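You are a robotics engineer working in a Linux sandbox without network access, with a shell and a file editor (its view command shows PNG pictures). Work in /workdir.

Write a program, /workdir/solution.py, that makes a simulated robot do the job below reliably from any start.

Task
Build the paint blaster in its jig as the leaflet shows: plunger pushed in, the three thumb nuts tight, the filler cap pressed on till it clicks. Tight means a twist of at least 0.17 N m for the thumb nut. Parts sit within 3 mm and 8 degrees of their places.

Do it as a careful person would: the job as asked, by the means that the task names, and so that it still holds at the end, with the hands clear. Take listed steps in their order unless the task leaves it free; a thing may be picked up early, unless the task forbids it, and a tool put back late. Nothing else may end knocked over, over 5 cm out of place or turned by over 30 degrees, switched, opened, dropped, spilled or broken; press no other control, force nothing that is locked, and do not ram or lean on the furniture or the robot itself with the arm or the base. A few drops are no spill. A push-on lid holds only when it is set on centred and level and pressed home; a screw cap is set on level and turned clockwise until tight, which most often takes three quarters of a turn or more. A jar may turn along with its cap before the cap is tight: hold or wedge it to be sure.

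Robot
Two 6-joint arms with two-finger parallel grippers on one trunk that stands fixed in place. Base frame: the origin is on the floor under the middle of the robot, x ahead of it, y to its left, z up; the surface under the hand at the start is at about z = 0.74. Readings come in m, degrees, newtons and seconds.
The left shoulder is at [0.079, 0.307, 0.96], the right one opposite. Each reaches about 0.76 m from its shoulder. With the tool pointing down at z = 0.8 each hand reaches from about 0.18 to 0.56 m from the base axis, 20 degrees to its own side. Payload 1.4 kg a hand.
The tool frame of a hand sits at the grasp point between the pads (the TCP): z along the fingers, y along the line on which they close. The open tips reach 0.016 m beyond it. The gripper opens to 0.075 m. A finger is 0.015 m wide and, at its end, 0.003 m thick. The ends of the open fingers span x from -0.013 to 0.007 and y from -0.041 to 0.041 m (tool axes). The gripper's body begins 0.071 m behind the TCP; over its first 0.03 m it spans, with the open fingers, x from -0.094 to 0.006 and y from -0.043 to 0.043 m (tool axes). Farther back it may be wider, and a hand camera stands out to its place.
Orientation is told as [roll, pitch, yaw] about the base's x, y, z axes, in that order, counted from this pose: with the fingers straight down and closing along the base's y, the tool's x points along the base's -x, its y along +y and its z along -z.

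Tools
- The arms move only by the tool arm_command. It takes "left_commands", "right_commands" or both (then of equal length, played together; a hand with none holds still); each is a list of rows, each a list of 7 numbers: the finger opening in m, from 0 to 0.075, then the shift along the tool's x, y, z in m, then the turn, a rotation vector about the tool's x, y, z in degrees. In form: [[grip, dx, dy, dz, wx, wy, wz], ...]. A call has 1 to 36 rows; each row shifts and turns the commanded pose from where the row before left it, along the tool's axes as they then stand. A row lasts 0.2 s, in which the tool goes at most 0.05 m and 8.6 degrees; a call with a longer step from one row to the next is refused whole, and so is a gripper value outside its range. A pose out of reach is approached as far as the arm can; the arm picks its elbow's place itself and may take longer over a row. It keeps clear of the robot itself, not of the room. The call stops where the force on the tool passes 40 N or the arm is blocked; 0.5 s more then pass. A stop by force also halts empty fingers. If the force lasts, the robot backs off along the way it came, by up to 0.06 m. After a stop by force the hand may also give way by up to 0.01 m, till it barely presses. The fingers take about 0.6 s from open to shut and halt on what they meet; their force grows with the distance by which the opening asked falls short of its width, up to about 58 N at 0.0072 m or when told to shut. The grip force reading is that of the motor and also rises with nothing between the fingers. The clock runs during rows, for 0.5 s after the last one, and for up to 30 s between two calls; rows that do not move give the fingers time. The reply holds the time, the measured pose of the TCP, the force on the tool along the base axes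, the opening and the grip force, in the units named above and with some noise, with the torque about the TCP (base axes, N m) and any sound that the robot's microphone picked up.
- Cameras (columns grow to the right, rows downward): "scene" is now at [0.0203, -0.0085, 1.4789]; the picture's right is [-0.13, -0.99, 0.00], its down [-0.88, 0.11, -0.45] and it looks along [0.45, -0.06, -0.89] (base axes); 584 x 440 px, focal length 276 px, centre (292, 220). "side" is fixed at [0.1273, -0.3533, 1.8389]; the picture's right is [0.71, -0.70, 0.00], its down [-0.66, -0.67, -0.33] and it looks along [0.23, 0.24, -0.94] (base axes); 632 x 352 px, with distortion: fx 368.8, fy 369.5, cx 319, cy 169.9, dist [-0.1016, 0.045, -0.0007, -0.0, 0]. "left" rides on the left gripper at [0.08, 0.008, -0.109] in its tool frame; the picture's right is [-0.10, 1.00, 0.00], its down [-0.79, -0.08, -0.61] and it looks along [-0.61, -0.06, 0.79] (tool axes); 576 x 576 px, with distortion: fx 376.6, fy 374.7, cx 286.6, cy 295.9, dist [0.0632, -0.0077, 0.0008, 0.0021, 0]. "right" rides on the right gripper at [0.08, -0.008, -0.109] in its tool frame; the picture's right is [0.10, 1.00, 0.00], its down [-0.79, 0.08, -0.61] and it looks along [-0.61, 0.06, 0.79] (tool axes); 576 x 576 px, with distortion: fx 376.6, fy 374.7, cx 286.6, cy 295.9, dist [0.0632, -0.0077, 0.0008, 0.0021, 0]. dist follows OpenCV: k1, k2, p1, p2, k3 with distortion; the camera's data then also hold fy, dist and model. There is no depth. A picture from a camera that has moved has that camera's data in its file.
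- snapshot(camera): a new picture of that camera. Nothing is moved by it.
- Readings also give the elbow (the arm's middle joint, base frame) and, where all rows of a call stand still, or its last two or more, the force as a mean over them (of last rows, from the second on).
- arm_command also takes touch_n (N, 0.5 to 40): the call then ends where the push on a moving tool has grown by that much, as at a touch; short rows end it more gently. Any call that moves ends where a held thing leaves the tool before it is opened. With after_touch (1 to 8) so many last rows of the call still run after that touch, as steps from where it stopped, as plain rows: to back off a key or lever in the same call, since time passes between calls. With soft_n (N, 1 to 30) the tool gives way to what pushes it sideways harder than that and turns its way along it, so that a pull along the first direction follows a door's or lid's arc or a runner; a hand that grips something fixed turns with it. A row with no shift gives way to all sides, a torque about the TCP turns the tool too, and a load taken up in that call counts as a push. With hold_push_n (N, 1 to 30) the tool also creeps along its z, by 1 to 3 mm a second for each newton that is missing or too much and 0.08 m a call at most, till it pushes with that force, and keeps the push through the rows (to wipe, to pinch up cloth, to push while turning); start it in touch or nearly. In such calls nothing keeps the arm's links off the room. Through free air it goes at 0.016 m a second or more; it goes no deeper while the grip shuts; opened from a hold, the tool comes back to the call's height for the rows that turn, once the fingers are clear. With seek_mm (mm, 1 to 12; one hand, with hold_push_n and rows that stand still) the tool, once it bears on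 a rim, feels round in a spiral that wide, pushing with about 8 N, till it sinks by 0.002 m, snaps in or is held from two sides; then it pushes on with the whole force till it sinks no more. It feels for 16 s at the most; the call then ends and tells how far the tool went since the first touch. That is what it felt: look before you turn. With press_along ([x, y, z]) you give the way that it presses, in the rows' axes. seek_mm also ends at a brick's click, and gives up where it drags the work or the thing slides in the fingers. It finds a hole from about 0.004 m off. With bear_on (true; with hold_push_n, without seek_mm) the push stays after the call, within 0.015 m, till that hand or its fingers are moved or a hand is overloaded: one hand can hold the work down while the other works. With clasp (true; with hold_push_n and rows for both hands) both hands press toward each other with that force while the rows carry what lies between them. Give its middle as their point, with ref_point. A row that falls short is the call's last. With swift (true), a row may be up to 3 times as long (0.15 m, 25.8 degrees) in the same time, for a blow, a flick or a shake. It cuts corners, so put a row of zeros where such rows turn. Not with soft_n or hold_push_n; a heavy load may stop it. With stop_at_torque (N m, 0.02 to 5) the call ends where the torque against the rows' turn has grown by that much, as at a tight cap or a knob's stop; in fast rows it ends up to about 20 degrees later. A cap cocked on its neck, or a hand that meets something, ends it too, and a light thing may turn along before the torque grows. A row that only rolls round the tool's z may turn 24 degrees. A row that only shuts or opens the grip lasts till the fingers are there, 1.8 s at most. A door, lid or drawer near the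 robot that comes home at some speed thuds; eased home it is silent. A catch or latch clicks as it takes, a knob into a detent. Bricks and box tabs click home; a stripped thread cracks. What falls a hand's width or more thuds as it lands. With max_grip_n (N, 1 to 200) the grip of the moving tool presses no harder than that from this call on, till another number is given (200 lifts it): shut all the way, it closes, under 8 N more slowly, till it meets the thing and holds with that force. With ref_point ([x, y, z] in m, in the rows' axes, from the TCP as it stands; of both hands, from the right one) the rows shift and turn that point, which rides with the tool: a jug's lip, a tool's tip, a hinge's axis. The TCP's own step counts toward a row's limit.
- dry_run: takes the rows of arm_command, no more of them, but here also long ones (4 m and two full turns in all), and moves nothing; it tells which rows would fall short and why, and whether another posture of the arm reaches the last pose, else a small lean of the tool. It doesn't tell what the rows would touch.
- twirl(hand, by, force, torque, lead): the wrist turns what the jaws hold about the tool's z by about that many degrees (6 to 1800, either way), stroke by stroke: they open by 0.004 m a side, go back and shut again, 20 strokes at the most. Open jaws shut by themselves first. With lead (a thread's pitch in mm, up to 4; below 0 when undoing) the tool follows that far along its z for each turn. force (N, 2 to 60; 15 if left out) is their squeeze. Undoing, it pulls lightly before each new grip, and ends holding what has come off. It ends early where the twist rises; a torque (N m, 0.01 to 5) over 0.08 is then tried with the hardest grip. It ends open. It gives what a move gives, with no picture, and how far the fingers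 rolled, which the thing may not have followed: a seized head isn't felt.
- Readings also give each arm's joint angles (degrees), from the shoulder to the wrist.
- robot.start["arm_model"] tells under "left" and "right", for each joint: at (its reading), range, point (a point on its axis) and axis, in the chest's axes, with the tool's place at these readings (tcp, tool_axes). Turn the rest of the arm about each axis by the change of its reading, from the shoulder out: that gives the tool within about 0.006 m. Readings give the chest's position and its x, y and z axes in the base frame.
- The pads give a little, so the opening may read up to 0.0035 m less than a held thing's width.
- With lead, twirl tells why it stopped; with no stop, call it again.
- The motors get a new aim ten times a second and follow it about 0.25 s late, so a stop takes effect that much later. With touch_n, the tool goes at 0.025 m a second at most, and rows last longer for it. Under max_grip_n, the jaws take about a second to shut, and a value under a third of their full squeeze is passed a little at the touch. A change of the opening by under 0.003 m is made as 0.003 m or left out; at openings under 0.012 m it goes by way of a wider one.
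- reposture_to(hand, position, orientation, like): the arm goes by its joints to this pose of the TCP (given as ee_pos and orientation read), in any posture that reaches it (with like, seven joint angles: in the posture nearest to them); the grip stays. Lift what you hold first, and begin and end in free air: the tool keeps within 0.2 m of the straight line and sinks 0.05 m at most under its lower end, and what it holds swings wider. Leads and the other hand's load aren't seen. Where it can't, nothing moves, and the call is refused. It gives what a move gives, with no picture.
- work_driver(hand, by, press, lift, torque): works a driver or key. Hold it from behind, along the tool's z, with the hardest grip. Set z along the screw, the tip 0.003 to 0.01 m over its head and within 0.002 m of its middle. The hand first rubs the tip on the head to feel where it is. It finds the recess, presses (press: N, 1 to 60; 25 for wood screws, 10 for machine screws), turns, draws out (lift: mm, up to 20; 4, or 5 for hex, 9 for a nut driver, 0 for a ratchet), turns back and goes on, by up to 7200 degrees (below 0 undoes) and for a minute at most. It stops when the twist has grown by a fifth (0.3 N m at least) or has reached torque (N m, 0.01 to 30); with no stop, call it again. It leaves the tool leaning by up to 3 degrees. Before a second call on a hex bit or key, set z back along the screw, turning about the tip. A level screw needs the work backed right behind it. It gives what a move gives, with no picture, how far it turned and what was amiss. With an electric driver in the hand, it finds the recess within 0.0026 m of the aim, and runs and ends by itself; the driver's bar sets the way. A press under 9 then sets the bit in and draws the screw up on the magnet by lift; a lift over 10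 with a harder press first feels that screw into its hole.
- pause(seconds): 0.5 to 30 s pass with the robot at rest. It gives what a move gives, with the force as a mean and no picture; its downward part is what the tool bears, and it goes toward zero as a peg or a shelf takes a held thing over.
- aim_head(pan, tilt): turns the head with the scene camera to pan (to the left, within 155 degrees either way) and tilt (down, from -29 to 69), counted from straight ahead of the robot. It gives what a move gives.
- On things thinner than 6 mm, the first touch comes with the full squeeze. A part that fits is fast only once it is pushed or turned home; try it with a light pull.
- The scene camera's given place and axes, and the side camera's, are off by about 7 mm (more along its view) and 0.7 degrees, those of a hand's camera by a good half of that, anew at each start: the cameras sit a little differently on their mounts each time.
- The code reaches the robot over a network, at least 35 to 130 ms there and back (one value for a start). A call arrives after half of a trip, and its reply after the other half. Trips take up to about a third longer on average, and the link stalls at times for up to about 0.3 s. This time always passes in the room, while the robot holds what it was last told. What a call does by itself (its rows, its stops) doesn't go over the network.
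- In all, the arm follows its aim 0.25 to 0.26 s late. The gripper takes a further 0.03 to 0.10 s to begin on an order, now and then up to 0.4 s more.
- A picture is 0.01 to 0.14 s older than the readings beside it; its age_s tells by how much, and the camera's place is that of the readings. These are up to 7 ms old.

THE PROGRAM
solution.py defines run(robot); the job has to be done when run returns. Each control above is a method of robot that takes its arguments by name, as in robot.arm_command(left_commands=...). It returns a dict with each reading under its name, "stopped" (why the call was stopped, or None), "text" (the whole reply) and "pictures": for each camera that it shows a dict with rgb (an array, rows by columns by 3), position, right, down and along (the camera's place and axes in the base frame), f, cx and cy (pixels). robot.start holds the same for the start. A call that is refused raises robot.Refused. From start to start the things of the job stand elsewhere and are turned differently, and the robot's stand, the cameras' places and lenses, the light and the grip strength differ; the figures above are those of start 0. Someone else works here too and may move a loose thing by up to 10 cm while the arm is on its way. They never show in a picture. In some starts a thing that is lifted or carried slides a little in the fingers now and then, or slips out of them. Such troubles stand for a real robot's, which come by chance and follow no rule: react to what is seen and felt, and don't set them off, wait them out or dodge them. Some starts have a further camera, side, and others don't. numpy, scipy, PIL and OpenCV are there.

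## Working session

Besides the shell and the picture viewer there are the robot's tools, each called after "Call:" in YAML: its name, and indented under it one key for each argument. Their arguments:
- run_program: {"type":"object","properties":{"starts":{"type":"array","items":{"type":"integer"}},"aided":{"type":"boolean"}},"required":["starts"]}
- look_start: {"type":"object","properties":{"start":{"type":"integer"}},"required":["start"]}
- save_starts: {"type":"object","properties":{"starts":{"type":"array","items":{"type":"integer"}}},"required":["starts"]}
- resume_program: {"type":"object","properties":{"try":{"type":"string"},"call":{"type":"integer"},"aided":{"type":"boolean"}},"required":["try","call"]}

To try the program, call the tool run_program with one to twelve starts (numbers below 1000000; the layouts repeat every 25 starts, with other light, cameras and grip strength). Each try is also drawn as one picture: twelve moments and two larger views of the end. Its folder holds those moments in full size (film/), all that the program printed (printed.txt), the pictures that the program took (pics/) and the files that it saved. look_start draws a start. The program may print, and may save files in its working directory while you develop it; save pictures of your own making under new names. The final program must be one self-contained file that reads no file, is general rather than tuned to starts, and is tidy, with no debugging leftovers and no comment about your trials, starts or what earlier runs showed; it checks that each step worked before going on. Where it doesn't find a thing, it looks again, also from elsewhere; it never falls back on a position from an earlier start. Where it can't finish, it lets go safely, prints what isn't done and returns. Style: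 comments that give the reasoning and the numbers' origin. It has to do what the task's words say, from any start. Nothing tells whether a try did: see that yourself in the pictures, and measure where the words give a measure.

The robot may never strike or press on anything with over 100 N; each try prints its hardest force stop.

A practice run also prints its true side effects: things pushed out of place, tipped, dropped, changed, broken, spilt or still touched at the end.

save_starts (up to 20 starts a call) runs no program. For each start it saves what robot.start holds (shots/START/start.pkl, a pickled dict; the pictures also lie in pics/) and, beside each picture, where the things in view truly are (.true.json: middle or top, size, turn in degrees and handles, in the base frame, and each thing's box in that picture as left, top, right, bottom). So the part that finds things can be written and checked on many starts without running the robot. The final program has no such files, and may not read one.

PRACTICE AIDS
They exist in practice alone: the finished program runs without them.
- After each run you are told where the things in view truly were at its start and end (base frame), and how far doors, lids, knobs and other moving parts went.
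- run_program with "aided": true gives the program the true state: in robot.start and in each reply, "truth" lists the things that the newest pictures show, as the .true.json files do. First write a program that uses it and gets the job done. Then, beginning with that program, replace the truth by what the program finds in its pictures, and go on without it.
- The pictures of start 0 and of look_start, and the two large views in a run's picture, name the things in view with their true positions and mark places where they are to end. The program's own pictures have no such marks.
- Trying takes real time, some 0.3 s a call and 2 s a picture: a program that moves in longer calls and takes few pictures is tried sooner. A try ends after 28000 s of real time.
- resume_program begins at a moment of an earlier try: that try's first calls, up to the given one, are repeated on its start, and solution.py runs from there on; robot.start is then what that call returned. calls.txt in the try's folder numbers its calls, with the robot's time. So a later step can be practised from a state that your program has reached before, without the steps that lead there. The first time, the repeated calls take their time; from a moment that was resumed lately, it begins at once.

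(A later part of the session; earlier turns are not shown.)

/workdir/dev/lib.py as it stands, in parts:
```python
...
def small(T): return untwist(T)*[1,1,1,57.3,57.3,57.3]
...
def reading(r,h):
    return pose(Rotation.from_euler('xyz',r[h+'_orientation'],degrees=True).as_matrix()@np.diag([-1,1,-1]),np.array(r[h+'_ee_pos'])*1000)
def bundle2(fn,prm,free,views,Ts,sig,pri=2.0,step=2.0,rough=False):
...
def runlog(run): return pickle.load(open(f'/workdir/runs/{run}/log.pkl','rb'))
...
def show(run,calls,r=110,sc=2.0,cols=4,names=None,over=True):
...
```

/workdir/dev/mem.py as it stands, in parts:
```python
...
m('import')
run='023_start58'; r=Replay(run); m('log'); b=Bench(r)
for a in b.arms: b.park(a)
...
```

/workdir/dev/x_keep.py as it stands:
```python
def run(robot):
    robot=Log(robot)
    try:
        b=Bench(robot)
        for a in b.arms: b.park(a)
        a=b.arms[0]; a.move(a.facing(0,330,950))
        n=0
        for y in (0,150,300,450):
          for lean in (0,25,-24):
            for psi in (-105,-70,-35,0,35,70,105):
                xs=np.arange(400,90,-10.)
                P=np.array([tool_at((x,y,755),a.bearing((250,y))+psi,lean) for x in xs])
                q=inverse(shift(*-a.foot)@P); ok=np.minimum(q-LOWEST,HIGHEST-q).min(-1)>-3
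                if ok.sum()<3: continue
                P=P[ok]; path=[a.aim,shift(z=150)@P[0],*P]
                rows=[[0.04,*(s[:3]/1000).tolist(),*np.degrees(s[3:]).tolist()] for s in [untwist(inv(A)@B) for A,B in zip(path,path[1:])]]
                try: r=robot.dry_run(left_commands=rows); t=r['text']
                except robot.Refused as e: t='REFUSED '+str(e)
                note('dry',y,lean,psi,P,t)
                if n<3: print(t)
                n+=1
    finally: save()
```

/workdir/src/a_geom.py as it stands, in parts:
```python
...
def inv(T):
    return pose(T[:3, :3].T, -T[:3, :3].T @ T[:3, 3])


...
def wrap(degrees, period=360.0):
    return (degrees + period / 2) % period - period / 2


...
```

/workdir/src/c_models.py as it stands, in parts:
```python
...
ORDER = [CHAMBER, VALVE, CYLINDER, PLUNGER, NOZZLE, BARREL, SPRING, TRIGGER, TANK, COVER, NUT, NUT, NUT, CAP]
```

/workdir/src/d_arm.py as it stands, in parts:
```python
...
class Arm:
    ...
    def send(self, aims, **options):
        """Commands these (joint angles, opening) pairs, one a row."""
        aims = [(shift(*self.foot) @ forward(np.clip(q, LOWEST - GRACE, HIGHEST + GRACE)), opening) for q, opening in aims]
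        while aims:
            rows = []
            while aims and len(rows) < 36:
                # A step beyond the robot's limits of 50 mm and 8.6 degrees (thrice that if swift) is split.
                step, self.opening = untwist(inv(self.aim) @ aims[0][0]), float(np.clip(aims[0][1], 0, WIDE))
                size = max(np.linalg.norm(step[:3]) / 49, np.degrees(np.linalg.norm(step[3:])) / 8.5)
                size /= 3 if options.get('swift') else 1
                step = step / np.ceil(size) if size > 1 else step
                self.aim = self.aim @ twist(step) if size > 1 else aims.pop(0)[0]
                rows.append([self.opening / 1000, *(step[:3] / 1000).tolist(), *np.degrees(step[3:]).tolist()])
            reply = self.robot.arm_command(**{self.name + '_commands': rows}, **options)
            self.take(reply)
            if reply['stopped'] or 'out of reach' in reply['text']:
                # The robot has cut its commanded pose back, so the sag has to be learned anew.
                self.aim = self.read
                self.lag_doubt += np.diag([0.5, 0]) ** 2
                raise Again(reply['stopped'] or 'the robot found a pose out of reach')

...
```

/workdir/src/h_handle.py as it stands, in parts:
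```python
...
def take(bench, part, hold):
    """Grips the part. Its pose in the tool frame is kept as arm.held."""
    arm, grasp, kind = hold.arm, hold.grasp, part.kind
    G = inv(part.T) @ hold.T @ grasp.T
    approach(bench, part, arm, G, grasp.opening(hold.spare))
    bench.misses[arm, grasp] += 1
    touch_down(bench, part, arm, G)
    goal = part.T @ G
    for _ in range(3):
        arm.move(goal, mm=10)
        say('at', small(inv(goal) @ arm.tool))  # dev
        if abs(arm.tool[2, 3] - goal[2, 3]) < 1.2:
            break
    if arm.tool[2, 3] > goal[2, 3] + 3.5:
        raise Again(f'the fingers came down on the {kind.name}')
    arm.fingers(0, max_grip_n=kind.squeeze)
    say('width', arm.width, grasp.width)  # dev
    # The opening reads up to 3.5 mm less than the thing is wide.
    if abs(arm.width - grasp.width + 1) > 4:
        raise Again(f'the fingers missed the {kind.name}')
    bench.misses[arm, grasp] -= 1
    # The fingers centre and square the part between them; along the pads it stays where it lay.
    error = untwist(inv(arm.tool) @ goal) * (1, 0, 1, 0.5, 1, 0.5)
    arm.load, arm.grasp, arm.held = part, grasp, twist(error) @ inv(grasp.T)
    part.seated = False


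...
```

View /workdir/tmp/a.png

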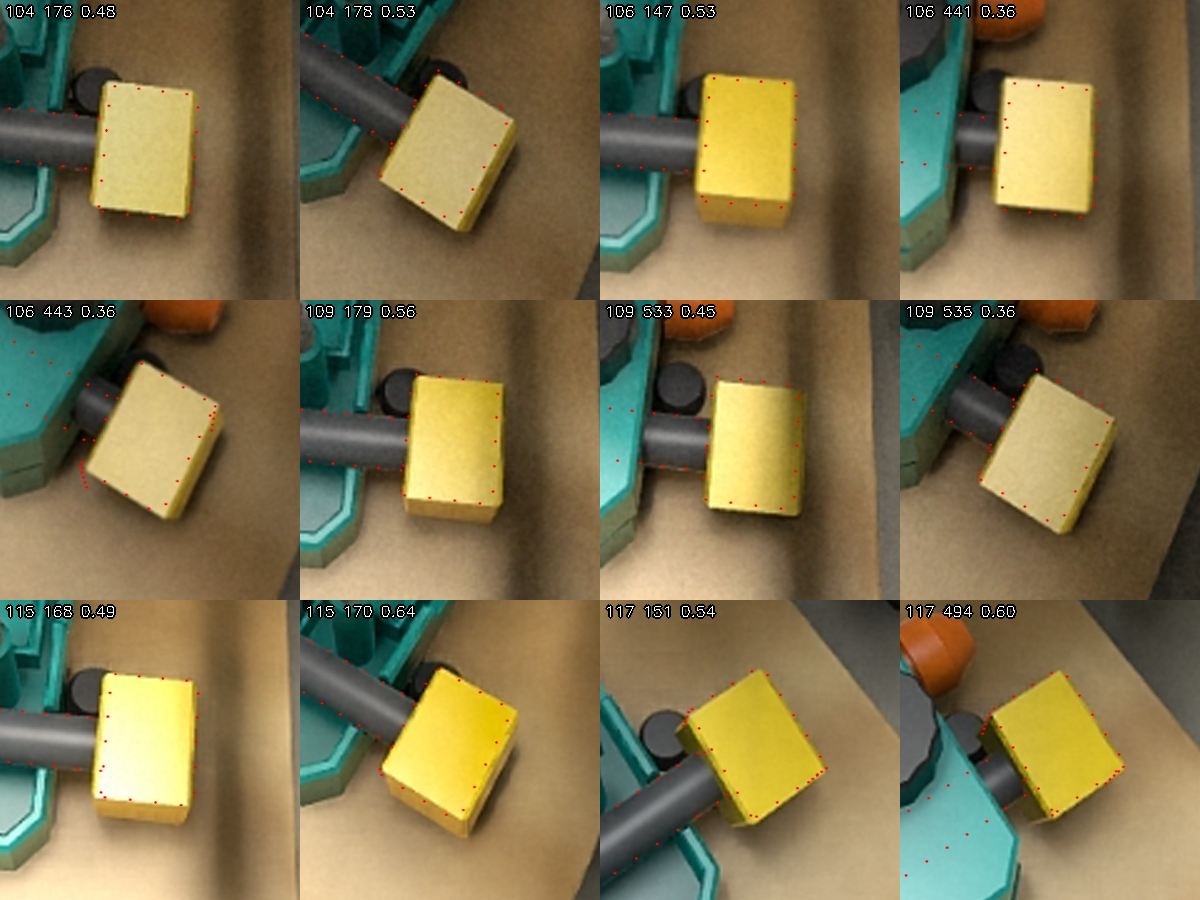

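```bash
cd /workdir/dev; cat tr.py; ./R <<'E'
from lib import *
for run in ['026_start106','026_start109','026_start110','026_start116','026_start117','025_start100','025_start101','025_start114','025_start124']:
    L=runlog(run); sts={l[1]:l[3] for l in L if l[2]=='state'}; out=[]; last=None; S0=None
    for l in L:
        if l[2]=='state' and l[3]>=4: out.append(f'|{ORDER[l[3]].name.split()[-1][:3]}')
        if l[0]=='call' and l[4].get('truth'):
            t={x['name']:x for x in l[4]['truth']}
            sh=[x for n,x in t.items() if 'shell' in n]
            if sh and S0 is None: S0=sh[0]['centre']
            if 'blaster plunger' in t and out:
                p=t['blaster plunger']; v=round((S0[1]-p['centre'][1])*1000+103.5,1)
                if v!=last: out.append(f"{v}@{l[1]}"); last=v
    print(run[-3:],' '.join(out))
E
```

```text
"""tr.py run from to regex: true poses in the blaster's frame at the snapshots"""
import sys,glob,pickle,re,numpy as np
run=sorted(glob.glob(f'/workdir/runs/{sys.argv[1]}*'))[0]; a,b=int(sys.argv[2]),int(sys.argv[3]); S=None
L=pickle.load(open(run+'/log.pkl','rb')); S=[np.array(x['centre'])*1000 for l in L if l[0]=='call' for x in l[4].get('truth') or [] if 'shell' in x['name']][0]; prev=None
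for l in L:
    if l[0]!='call' or not l[4].get('truth'): continue
    for x in l[4]['truth']:
        if 'shell' in x['name'] and S is None: S=np.array(x['centre'])*1000
    if a<=l[1]<=b and l[2]=='snapshot':
        o=[f"{x['name'].split()[-1]} ({S[1]+103.5-x['centre'][1]*1000:.1f} {x['centre'][0]*1000-S[0]-5:.1f} {x['centre'][2]*1000-748:.1f} y{x['yaw']+90:.0f} t{x['tilt']:.0f})" for x in l[4]['truth'] if re.search(sys.argv[4],x['name'])]
        if o and o!=prev: print(l[1],' '.join(o)); prev=o
106 |noz 196.5@148 197.5@164 |bar |spr |tri 196.5@241 197.5@242 |tan |cov 196.5@280 |nut 197.5@307 196.5@313 197.5@314 |nut 198.5@352 197.5@355 198.5@356 197.5@367 |nut 198.5@392 |cap
109 |noz 198.5@182 199.5@213 |bar |spr |tri |tan 198.5@318 |cov 199.5@345 |nut 198.5@366 199.5@388 198.5@392 |nut 199.5@414 198.5@418 199.5@419 200.5@421 199.5@422 200.5@428 201.5@447 202.5@455 201.5@456 |nut 202.5@495 203.5@499 |cap 204.5@528
110 |noz 196.5@153 |bar |spr |tri |tan |cov |nut 195.5@337 196.5@338 195.5@339 194.5@343 193.5@348 194.5@353 193.5@354 |nut 194.5@382 193.5@389 194.5@390 193.5@395 195.5@397 194.5@398 |nut 193.5@435 194.5@453 |cap
116 |noz 197.5@168 198.5@199 |bar 199.5@222 |spr 198.5@244 |tri |tan |cov |nut 197.5@347 198.5@348 197.5@350 196.5@352 197.5@354 198.5@364 197.5@365 |nut 198.5@391 197.5@395 198.5@396 197.5@408 |nut 198.5@477 197.5@484 198.5@526 197.5@539
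117 |noz 197.5@152 198.5@184 |bar 197.5@202 |spr |tri 198.5@261 |tan |cov 197.5@297 |nut 198.5@319 197.5@320 196.5@324 197.5@325 196.5@330 |nut 197.5@369 196.5@371 197.5@372 196.5@373 195.5@377 196.5@380 195.5@381 196.5@387 |nut 197.5@442 198.5@458 |cap
100 |noz 197.5@222 |bar |spr |tri 198.5@366 |tan 199.5@405 |cov 198.5@424 197.5@428 |nut 198.5@451 197.5@455 198.5@468 199.5@475 198.5@489 199.5@491 198.5@493 |nut 197.5@523 198.5@525 |nut 199.5@566 200.5@574 201.5@584 200.5@585 201.5@596 200.5@599 |cap
101 |noz 201.5@147 202.5@178 |bar |spr |tri |tan |cov 201.5@334 |nut |nut 202.5@409 203.5@424 202.5@427 203.5@477 202.5@478 203.5@479 202.5@480 203.5@482 |nut 202.5@512 201.5@518 202.5@519 203.5@526 202.5@527 203.5@529 204.5@532 203.5@533 |cap
114 |noz 196.5@211 197.5@226 196.5@227 |bar 197.5@244 198.5@252 |spr |tri |tan 197.5@356 |cov |nut |nut 196.5@442 197.5@445 198.5@457 |nut 199.5@502 198.5@503 199.5@504 198.5@505 197.5@516 198.5@517 |cap
124 |noz 195.5@169 196.5@187 197.5@190 |bar |spr 196.5@230 |tri |tan |cov |nut 195.5@365 196.5@366 195.5@369 196.5@387 195.5@390 |nut 194.5@440 195.5@449 |nut 196.5@486 195.5@491 196.5@493 195.5@494 196.5@495 195.5@499 196.5@508 195.5@510 196.5@515 195.5@518 196.5@521 195.5@531 196.5@534 195.5@540 196.5@545 195.5@556 196.5@557 |cap
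```

```bash
cd /workdir/dev; ./R <<'E'
from lib import *
rows=[]
for run in ['026_start106','026_start109','026_start110','026_start116','026_start117','025_start100','025_start101','025_start114','025_start124','023_start53','023_start58']:
    L=runlog(run); cur=None; segs=collections.defaultdict(list)
    for l in L:
        if l[2]=='state': cur=l[3]
        if cur in (10,11,12) and l[0]=='call': segs[cur].append(l)
    for k,ls in segs.items():
        st=[l for l in ls if l[2]=='arm_command' and l[3].get('swift')]
        if not st: continue
        h='left' if 'left_commands' in st[0][3] else 'right'
        def g(l,n):
            t=[x for x in l[4].get('truth') or [] if n in x['name']]
            return np.array(t[0]['centre'])*1000 if t else np.full(3,np.nan)
        seq=[l for l in ls if st[0][1]-1<=l[1]<=st[-1][1]+6]
        p=np.array([-g(l,'blaster plunger')[1] for l in seq]); c=np.array([g(l,'cover')[:2] for l in seq])
        fast=[l for l in st if l[3].get('max_grip_n')==30]
        yaw=st[3][4][h+'_orientation'][2]+120   # at closing
        i=[l[1] for l in seq].index(fast[-1][1]) if fast else 0
        rows.append((abs(wrap(yaw,180)),run[-3:],k,h[0],p[i]-p[0],p[-1]-p[i],np.nanstd(c,0).round(2).tolist(),int(np.nansum(np.abs(np.diff(p)))),len(seq)))
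for r in sorted(rows): print(f'{r[0]:.0f}',*r[1:])
E
./P 026_start116 440 543 | cut -c1-150 | head -60
```

```text
12 110 10 l -3.0 0.0 [0.39, 0.63] 7 26
14 114 12 l 0.0 0.0 [0.2, 0.2] 6 25
15 106 10 l 1.0 0.0 [0.0, 0.62] 3 26
16 117 12 l 1.0 1.0 [0.31, 0.48] 2 37
17 110 12 l -1.0 1.0 [0.19, 0.58] 2 26
28 116 10 l -1.0 0.0 [0.54, 0.82] 7 42
31 124 10 l -1.0 0.0 [0.7, 0.64] 5 43
45 114 10 l 0.0 0.0 [0.45, 0.48] 0 25
47 117 10 l -1.0 0.0 [0.46, 0.56] 5 30
57 106 11 r 0.0 0.0 [0.48, 0.57] 4 26
58 101 11 r 0.0 1.0 [0.0, 0.5] 7 74
59 109 11 r 1.0 1.0 [0.3, 0.61] 8 50
59 124 11 r 0.0 0.0 [0.19, 0.32] 2 26
60 110 11 r 0.0 1.0 [0.27, 0.44] 7 26
64 116 11 r 0.0 0.0 [0.36, 0.75] 4 26
64 100 11 r 0.0 0.0 [0.19, 0.36] 2 26
64 100 12 r 3.0 -1.0 [0.5, 0.5] 6 40
71 116 12 r 0.0 1.0 [0.0, 0.6] 3 104
72 106 12 r 1.0 0.0 [0.42, 0.42] 1 26
73 101 10 r 0.0 0.0 [0.49, 0.47] 0 34
73 109 10 r 1.0 -1.0 [0.44, 0.59] 2 26
73 109 12 r 1.0 1.0 [0.46, 0.36] 2 26
74 101 12 r 1.0 0.0 [0.5, 0.51] 7 28
75 124 12 r -1.0 1.0 [0.47, 0.47] 16 69
84 100 10 r -1.0 1.0 [0.47, 0.95] 6 51
86 114 11 r 1.0 0.0 [0.26, 0.5] 3 27
87 117 11 r -1.0 1.0 [0.33, 0.49] 8 39
440 nut [0.8 1.3 2.2 0 -0.1 -59.9] [-0.3  0.6  0.2] [-0.01  0.02  0.02] 4.70
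441 nut [1.5 1.1 3.8 0.1 -0.1 -59.7] [-0.6 -1.5 -0.1] [ 0.03 -0.08 -0.01] 4.70
442 nut [1.2 1.4 3 0 0.2 -59.6] [ 0.2 -0.1  0.2] [ 0.   -0.04  0.01] 4.70
443 nut [1 1.3 2.8 0 -0.1 -60] [1.1 2.1 0.1] [-0.06  0.06  0.  ] 4.70
444 nut [1.2 1.6 3.8 -0.1 0 -59.7] [ 2.2  3.6 -0.2] [-0.14  0.08  0.01] 4.70
445 nut [2.2 0.7 4.9 -0.3 -0.4 -60] [1.9 1.4 1.1] [-0.07  0.04  0.  ] 4.70
446 nut [1.1 1 2.9 -0.1 -0.1 -59.9] [ 0.1  0.1 -0.7] [ 0.02  0.05 -0.  ] 4.70
447 nut [1.5 0.1 4.7 -0.3 -0.3 -60.1] [0.8 1.6 0.4] [-0.07  0.02 -0.01] 4.70
448 nut [1.8 0 4.5 -0.3 -0.4 -59.9] [1.5 1.4 1.3] [-0.06  0.03  0.06] 4.70
449 >> right joints allow a turn about the tool's z of: [120, -120] stopped in row 17 (right hand): the held thing left the tool; the commanded pose i
449 nut [5.4 4.5 6 0.2 -0.6 -4.7] [ 1.8  1.9 -0.3] [0.02 0.05 0.04] 0.00
450 nut [2.5 2.7 1.5 0.8 0 60.3] [2.8 2.2 0.4] [-0.04  0.09  0.01] 4.70
451 nut [3.4 1.7 0.9 0.3 -0.6 45.6] [-1.8 -1.1  0.6] [ 0.09 -0.06  0.05] 4.70
452 nut [4.2 1.1 1.1 0.3 -0.5 30.4] [ 0.  -1.1 -0.5] [ 0.03 -0.04  0.01] 4.70
453 nut [4.6 1.2 1.3 0.3 -0.2 15.5] [-1.  -1.1 -1.7] [ 0.08 -0.05  0.02] 4.70
454 nut [4.8 0.8 1.2 0.1 -0.3 0.5] [ 0.6  0.2 -0.1] [-0.03  0.05  0.03] 4.70
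455 nut [4.6 0.1 1.6 0.1 0.2 -14.5] [1.1 1.5 1.1] [-0.    0.04  0.02] 4.70
456 nut [4.5 -0.6 1.7 -0.3 0.1 -29.6] [1.3 0.8 0. ] [-0.04  0.02  0.02] 4.70
457 nut [3.6 -2.6 0.9 -0.2 0.1 -44.8] [-3.  -5.1 -0.4] [ 0.15 -0.19 -0.04] 4.70
458 nut [3.6 -2.2 2.2 0 -0.2 -60.1] [3.9 5.4 0.7] [-0.19  0.19 -0.  ] 4.70
459 nut [2.5 2.8 2.1 1 0.1 60.1] [1.3 0.8 0.7] [-0.05  0.08  0.01] 4.70
460 nut [3.5 1.7 1.9 0.5 -0.1 45.3] [-0.1  0.3  0.6] [-0.02 -0.02  0.04] 4.70
461 nut [4 2 1.7 0.2 -0.1 30.3] [-0.9 -0.1  0.3] [ 0.   -0.02  0.03] 4.70
462 nut [4.5 1.2 1.7 0.5 -0.2 15.5] [-2.1 -1.8 -0.8] [ 0.06 -0.09  0.04] 4.70
463 nut [4.9 -0.8 1.4 0 0 0.1] [-2.9 -2.5  0.5] [ 0.02 -0.05 -0.  ] 4.70
464 nut [5.2 1.1 1.9 0 0.1 -14.8] [-2.2 -1.6  2.3] [0.01 0.   0.05] 4.70
465 nut [5 -0.7 2.3 -0.3 0.1 -30] [0.5 1.3 1.7] [-0.07  0.03 -0.04] 4.70
466 nut [4.4 -2 2.7 -0.1 0 -44.8] [2.9 2.8 0.7] [-0.12  0.14  0.09] 4.70
467 nut [3.6 -0.8 2.6 -0.2 0.1 -59.9] [1.5 2.1 0.8] [-0.06  0.06 -0.03] 4.70
468 nut [3 3 3.5 1 -0.1 60.1] [1.8 0.4 1.3] [-0.03  0.09  0.04] 4.70
469 nut [3.5 1.3 2.9 0.4 -0.3 45.3] [-2.1 -2.1  0.4] [ 0.06 -0.09  0.  ] 4.70
470 nut [4.1 1.7 3.1 0.3 -0.3 30.5] [-0.9 -2.1 -0.2] [ 0.09 -0.04  0.03] 4.70
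471 nut [4.9 0.7 3 0.4 -0.4 15.4] [-2.7 -2.1  1.1] [ 0.13 -0.12  0.02] 4.70
472 nut [5.7 0.9 3.3 0 -0.7 0.4] [-0.5 -0.6  1.2] [ 0.06 -0.01  0.03] 4.70
473 nut [6.4 -1.3 4 0.1 -0.2 -15.4] [3.5 4.  0.4] [-0.2   0.13  0.03] 4.30
474 >> right joints allow a turn about the tool's z of: [90, -150] stopped in row 6 (right hand): the held thing left the tool; the commanded pose is 
474 nut [7.3 3.3 4.3 0.4 -0.2 -29.7] [ 0.8 -0.1  0.6] [-0.    0.01  0.01] 0.00
475 nut [7.1 2.8 2.3 0.6 -0.6 -44.9] [1.2 1.9 0.8] [-0.09  0.03 -0.01] 0.00
476 nut [6.6 2.7 2.1 0.7 -0.3 -59.7] [0.8 0.7 0.7] [ 0.03  0.01 -0.  ] 0.00
477 nut [2.9 3.2 -0.5 0.9 -0.3 60.3] [1.9 1.  0.8] [-0.04  0.05  0.03] 4.70
478 nut [4.1 2 -0.9 0.4 -0.5 45.6] [-1.5 -0.1  0. ] [ 0.05 -0.    0.  ] 4.70
479 nut [4.6 1.6 -0.9 0.4 -0.3 30.5] [ 0.3 -0.2 -0.4] [ 0.03  0.03 -0.  ] 4.70
480 nut [4.7 2 -0.5 0.2 -0.3 15.5] [-0.4 -1.2 -0.7] [ 0.13 -0.05  0.06] 4.70
481 nut [5.1 1.2 -0.5 0.1 -0.5 0.3] [-1.3 -0.3 -0.1] [ 0.03 -0.08  0.01] 4.70
482 nut [4.4 0.3 -0.3 -0.2 0.2 -14.5] [ 0.8  0.6 -1.4] [-0.04  0.07  0.05] 4.70
483 nut [3.9 -0.5 0.2 -0.3 0.2 -29.7] [2.9 2.1 0.2] [-0.05  0.14 -0.01] 4.70
484 nut [3.1 -0.8 0 -0.4 0.3 -44.7] [-0.3 -1.5 -0.6] [ 0.01 -0.03  0.02] 4.70
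485 nut [2.9 -1.2 0.3 -0.5 0.2 -60] [ 2.6  1.1 -0.4] [-0.09  0.1  -0.  ] 4.70
486 nut [3 4.4 2 1 -0.2 60.2] [-3.3 -2.7  1.2] [ 0.15 -0.1   0.05] 4.70
487 nut [3.9 3.3 2.1 0.3 -0.4 46] [-0.7  0.5  0.6] [-0.    0.01  0.08] 4.30
488 nut [4.9 1.4 1.5 0.3 -0.1 30.5] [-5.6 -3.5 -0.4] [ 0.22 -0.21  0.05] 4.70
489 nut [5.2 1.7 2.1 0.2 -0.1 15.8] [-2.7 -2.8  0.1] [ 0.12 -0.09  0.01] 4.30
490 nut [5.5 1 2.4 -0.2 -0.3 0.5] [-0.9 -1.7 -0.5] [ 0.05 -0.05  0.08] 4.70
491 nut [5.3 0.8 2.5 -0.1 0.1 -14.3] [1.  0.6 1.3] [-0.05  0.13  0.03] 4.30
492 nut [5.3 0 2.8 -0.2 0.1 -29.5] [ 0.5 -0.9 -0.4] [0.05 0.02 0.03] 4.70
493 nut [4.3 -0.6 2.9 -0.5 0.2 -44.3] [ 0.1 -1.3  0.2] [ 0.03 -0.01  0.09] 4.30
494 nut [4.1 -0.8 3.2 -0.6 0 -59.7] [-0.7 -2.2  0.5] [0.09 0.02 0.09] 4.70
495 nut [3.6 3 1.2 0.8 0.1 60] [0.1 0.3 0.2] [ 0.01 -0.02 -0.02] 4.70
496 nut [4.1 2.7 1.2 0.2 -0.4 45.4] [-1.8 -1.6 -1. ] [ 0.12 -0.08  0.03] 4.30
497 nut [4.2 1.8 1.1 0.3 -0.1 30.6] [-1.9 -2.9  1.4] [ 0.12 -0.15  0.05] 4.70
```

```bash
cd /workdir/dev; ./P 026_start116 412 441 | cut -c1-150; python tr.py 026_start116 400 440 nut; ./R <<'E'
from lib import *
L=runlog('026_start116')
prev=None
for l in L:
    if l[0]=='call' and 412<=l[1]<=436:
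        o=[(np.array(x['centre'])*1000).tolist()+[x['tilt']] for x in l[4].get('truth') or [] if 'nut' in x['name']]
        print(l[1],l[2][:4],l[4].get('right_gripper_width'),l[4].get('heard'),o if o!=prev else ''); prev=o
E
```

```text
412 nut [-4.9 -1.6 3.9 -0.2 0.1 17.1] [4.7 1.8 0. ] [-0.01  0.26  0.22] 23.80
413 nut [-4.7 -0.5 3.2 -0.3 -0.1 3.3] [-4.  -3.3 -0.2] [ 0.42 -0.18  0.26] 23.80
413 TIGHT 18 36
416 PLAN thumb nut right 20 23.40 True
418 take thumb nut 22 0.72 [-0.7 1.7 0.8 0 0.2 -1.9]
420 take thumb nut 0 0.69 [0.2 0 0.8 0.1 0.1 -2.7]
421 touched -0.27
422 at [-1.6 -1.1 -0.4 0.1 -0.3 0.2]
423 width 23.40 23.40
425 held 0.65 [0.5 0.1 -0.2 0 0 -0.2] 0.69 [1.1 0.2 0.8 0 -2.3 -0] 23.40 True
427 held 0.49 [1.7 -0.2 -2.1 -0.1 0 -0.1] 0.73 [0.4 0 -1.5 0 -7.6 -0.3] 23.40 True
429 held 0.67 [-0.3 -0.1 -0.1 0 0 -0] 0.68 [-0.3 0 0.1 0 -1 -0.1] 23.40 True
429 off [-2.6 3 0.4 0.5 0.1 -0.4]
431 held 0.65 [-0.2 -0.1 -0.1 0 0 0] 0.66 [0 0 0.2 0 -1 0] 23.40 True
431 off [-5.4 4.3 -3.5 0.6 0.6 -0]
433 held 0.62 [-0.3 -0.1 -0.2 0 0 -0.1] 0.65 [-0.2 0 0.2 0 -1.6 -0] 23.40 True
433 off [1.2 2.6 -5.3 0 -0.1 0.2]
435 nut [0.5 1.4 1.8 0 0.2 -60] [0.7 1.5 1.1] [-0.05  0.03 -0.02] 4.70
436 nut [-0.1 1.3 -0.2 0 0.5 -59.9] [-3.1 -3.5  0.2] [ 0.11 -0.06 -0.01] 4.70
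437 nut [1.4 1.3 3.7 0.1 -0.1 -59.7] [2.7 3.9 1. ] [-0.09  0.12  0.04] 4.70
438 nut [-0.2 0.8 0.7 0.1 0.5 -59.8] [-1.6 -1.6  0.3] [-0.    0.01  0.01] 4.70
439 nut [0.3 2.6 1.4 0.1 0.3 -59.7] [ 0.8  1.1 -0.3] [-0.07  0.02 -0.03] 4.70
440 nut [0.8 1.3 2.2 0 -0.1 -59.9] [-0.3  0.6  0.2] [-0.01  0.02  0.02] 4.70
441 nut [1.5 1.1 3.8 0.1 -0.1 -59.7] [-0.6 -1.5 -0.1] [ 0.03 -0.08 -0.01] 4.70
418 nut (204.5 33.0 40.0 y190 t0) nut (16.5 55.0 40.0 y268 t0) nut (381.5 -130.0 -3.0 y-62 t0)
425 nut (204.5 33.0 40.0 y190 t0) nut (16.5 55.0 40.0 y268 t0) nut (381.5 -128.0 28.0 y-62 t0)
427 nut (204.5 33.0 40.0 y190 t0) nut (16.5 55.0 40.0 y268 t0) nut (9.5 -72.0 65.0 y46 t7)
429 nut (204.5 33.0 40.0 y190 t0) nut (16.5 55.0 40.0 y268 t0) nut (6.5 -69.0 51.0 y45 t1)
431 nut (204.5 33.0 40.0 y190 t0) nut (16.5 55.0 40.0 y268 t0) nut (3.5 -69.0 51.0 y46 t1)
433 nut (204.5 33.0 40.0 y190 t0) nut (16.5 55.0 40.0 y268 t0) nut (-2.5 -68.0 51.0 y46 t2)
412 arm_ 0.0238 None [[513.0, -135.0, 788.0, 0], [535.0, 53.0, 788.0, 0], [350.0, -312.0, 745.0, 0]]
413 arm_ 0.0238 None 
414 arm_ 0.0238 None [[513.0, -136.0, 788.0, 0], [535.0, 53.0, 788.0, 0], [350.0, -312.0, 745.0, 0]]
415 arm_ 0.0386 None [[513.0, -135.0, 788.0, 0], [535.0, 53.0, 788.0, 0], [350.0, -312.0, 745.0, 0]]
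416 arm_ 0.0386 None 
417 arm_ 0.0456 None 
418 snap None None 
419 arm_ 0.0456 None 
420 snap None None 
421 arm_ 0.0456 None 
422 arm_ 0.0456 None 
423 arm_ 0.0234 None [[513.0, -135.0, 788.0, 0], [535.0, 53.0, 788.0, 0], [351.0, -312.0, 746.0, 0]]
424 arm_ 0.0234 None [[513.0, -135.0, 788.0, 0], [535.0, 53.0, 788.0, 0], [352.0, -312.0, 776.0, 0]]
425 snap None None 
426 arm_ 0.0234 None [[513.0, -135.0, 788.0, 0], [535.0, 53.0, 788.0, 0], [409.0, 61.0, 814.0, 7]]
427 snap None None [[513.0, -135.0, 788.0, 0], [535.0, 53.0, 788.0, 0], [408.0, 60.0, 813.0, 7]]
428 arm_ 0.0234 None [[513.0, -135.0, 788.0, 0], [535.0, 53.0, 788.0, 0], [411.0, 63.0, 799.0, 1]]
429 snap None None 
430 arm_ 0.0234 None [[513.0, -135.0, 788.0, 0], [535.0, 53.0, 788.0, 0], [411.0, 66.0, 799.0, 1]]
431 snap None None 
432 arm_ 0.0234 None [[513.0, -135.0, 788.0, 0], [535.0, 53.0, 788.0, 0], [412.0, 72.0, 799.0, 2]]
433 snap None None 
434 arm_ 0.0234 None [[513.0, -135.0, 788.0, 0], [535.0, 53.0, 788.0, 0], [423.0, 66.0, 799.0, 3]]
435 arm_ 0.0047 None [[513.0, -135.0, 788.0, 0], [533.0, 54.0, 788.0, 0], [702.0, 87.0, 753.0, 90]]
436 arm_ 0.0047 None [[513.0, -135.0, 788.0, 0], [534.0, 54.0, 788.0, 0], [702.0, 87.0, 753.0, 90]]
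```

```bash
cd /workdir/dev; ./R <<'E'
from lib import *
run='026_start116'; L=runlog(run)
for l in L:
    if l[0]=='call' and 424<=l[1]<=434 and l[2]!='snapshot': print(l[1],l[4]['right_ee_pos'],l[4]['right_joint angles'],l[4]['right_force'],l[4]['stopped'],len(l[3]['right_commands']))
    if l[2]=='fit' and 424<=l[1]<=434 and l[4]=='jig': print('  fit',l[1],round(l[8],2),round(l[10]),small(inv(l[6])@l[7]))
    if l[2]=='move' and 424<=l[1]<=434: print('  miss',l[1],(l[6]-l[7]))
show(run,[427,429,431,433],r=288,sc=0.55,cols=4)
E
```

```text
424 [0.3503, -0.3128, 0.7914] [-1.9, 12.1, 0.0, 139.4, 7.4, 91.0, -0.3] [0.5, -0.1, 0.6] None 5
  miss 424 [ 0.07 -0.04  0.23  0.01 -0.03 -0.07]
  fit 425 0.64 457 [ 1.46 -1.97  1.41 -0.63  0.64  0.28]
426 [0.4123, 0.0642, 0.8354] [44.6, 53.5, 0.0, 58.8, 57.0, 72.8, -61.9] [5.2, 5.1, 0.9] None 22
  miss 426 [-0.58  0.28 -0.9   0.57  0.44  0.67]
  fit 427 0.37 562 [-2.21  0.72  0.56 -0.51 -0.23 -0.14]
  fit 427 0.34 804 [ 6.42  2.28  6.24  0.05 -0.84  0.41]
  fit 427 0.35 773 [ 7.35  2.6   7.06  0.16 -0.89  0.31]
  fit 427 0.35 778 [ 7.42  2.68  7.1   0.05 -1.01  0.39]
428 [0.4137, 0.0646, 0.8194] [42.0, 50.9, 0.0, 68.5, 46.6, 65.0, -63.5] [2.3, 1.2, 2.1] None 7
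  miss 428 [-0.12  0.12 -0.42 -0.09 -0.12  0.21]
  fit 429 0.47 389 [-5.56 -1.03 -1.33 -0.6   0.22 -0.08]
  fit 429 0.39 638 [8.34 2.64 5.92 0.39 0.14 0.09]
  fit 429 0.41 437 [-0.01  0.13 -0.34 -0.4   0.37 -0.17]
  fit 429 0.39 647 [8.47 2.56 6.06 0.49 0.35 0.  ]
430 [0.4146, 0.0675, 0.8201] [42.2, 50.9, 0.0, 68.4, 46.2, 65.1, -63.9] [-0.5, -1.7, 0.7] None 4
  miss 430 [-0.09  0.22 -0.24  0.08  0.15 -0.12]
  fit 431 0.44 501 [-0.94 -0.19 -2.23 -0.57 -0.26 -0.22]
  fit 431 0.23 343 [-0.03  0.46  0.47 -0.09  0.03 -0.09]
  fit 431 0.5 351 [-0.42 -0.19 -0.45 -0.21  0.22  0.03]
  fit 431 0.43 492 [-1.59 -0.84 -2.54 -0.56 -0.26  0.17]
432 [0.4151, 0.0732, 0.8197] [42.5, 51.0, 0.0, 68.5, 44.8, 64.8, -63.4] [-2.1, -2.1, 0.8] None 5
  miss 432 [-0.12  0.03 -1.06  1.27  0.01  0.21]
  fit 433 0.51 343 [-0.72  2.45  2.22 -0.4   0.26 -1.05]
434 [0.4158, 0.0711, 0.8187] [50.5, 52.2, 0.0, 66.6, 46.2, 115.8, 59.3] [0.5, -0.8, 1.8] None 22
  miss 434 [ 0.01 -0.21  0.52 -0.18  1.24  0.28]
```

View /workdir/tmp/a.png

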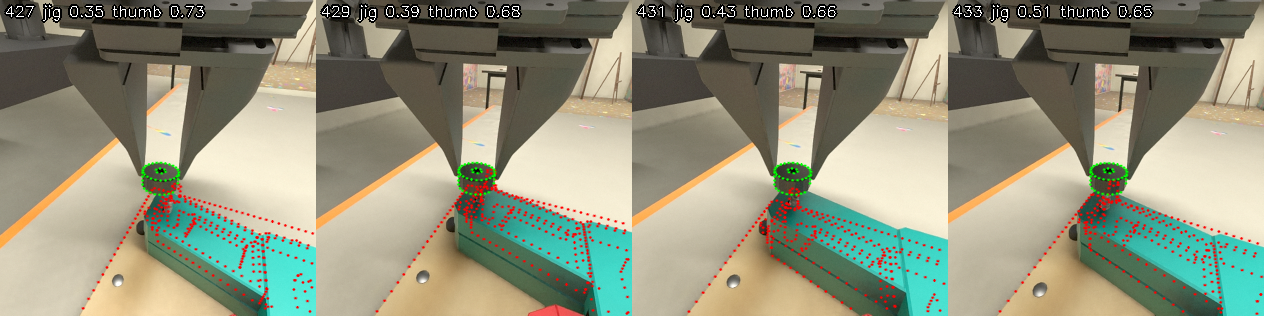

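View /workdir/runs/026_start117/film.png

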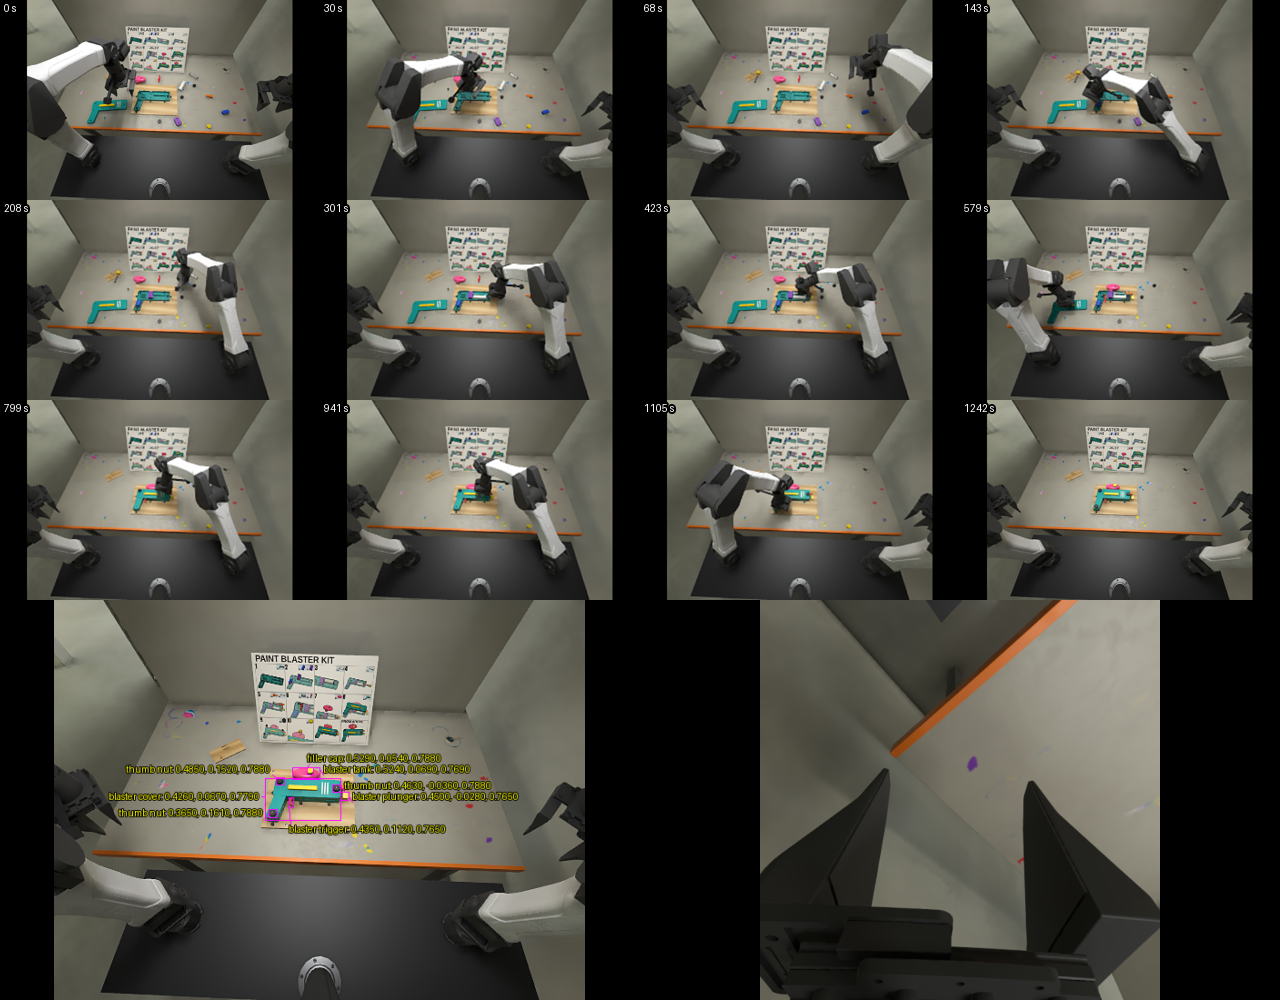

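```bash
cd /workdir; ls tmp/*.png | tr '\n' ' '; ls runs/026_start117 runs/026_start117/film
```

```text
tmp/a.png tmp/b.png tmp/c.png tmp/leaf0.png tmp/leaf1.png tmp/leaf2.png runs/026_start117:
calls.txt
film
film.png
log.pkl
pics
printed.txt
solution.py

runs/026_start117/film:
00_0s.png
01_30s.png
02_68s.png
03_143s.png
04_208s.png
05_301s.png
06_423s.png
07_579s.png
08_799s.png
09_941s.png
10_1105s.png
11_1242s.png
```

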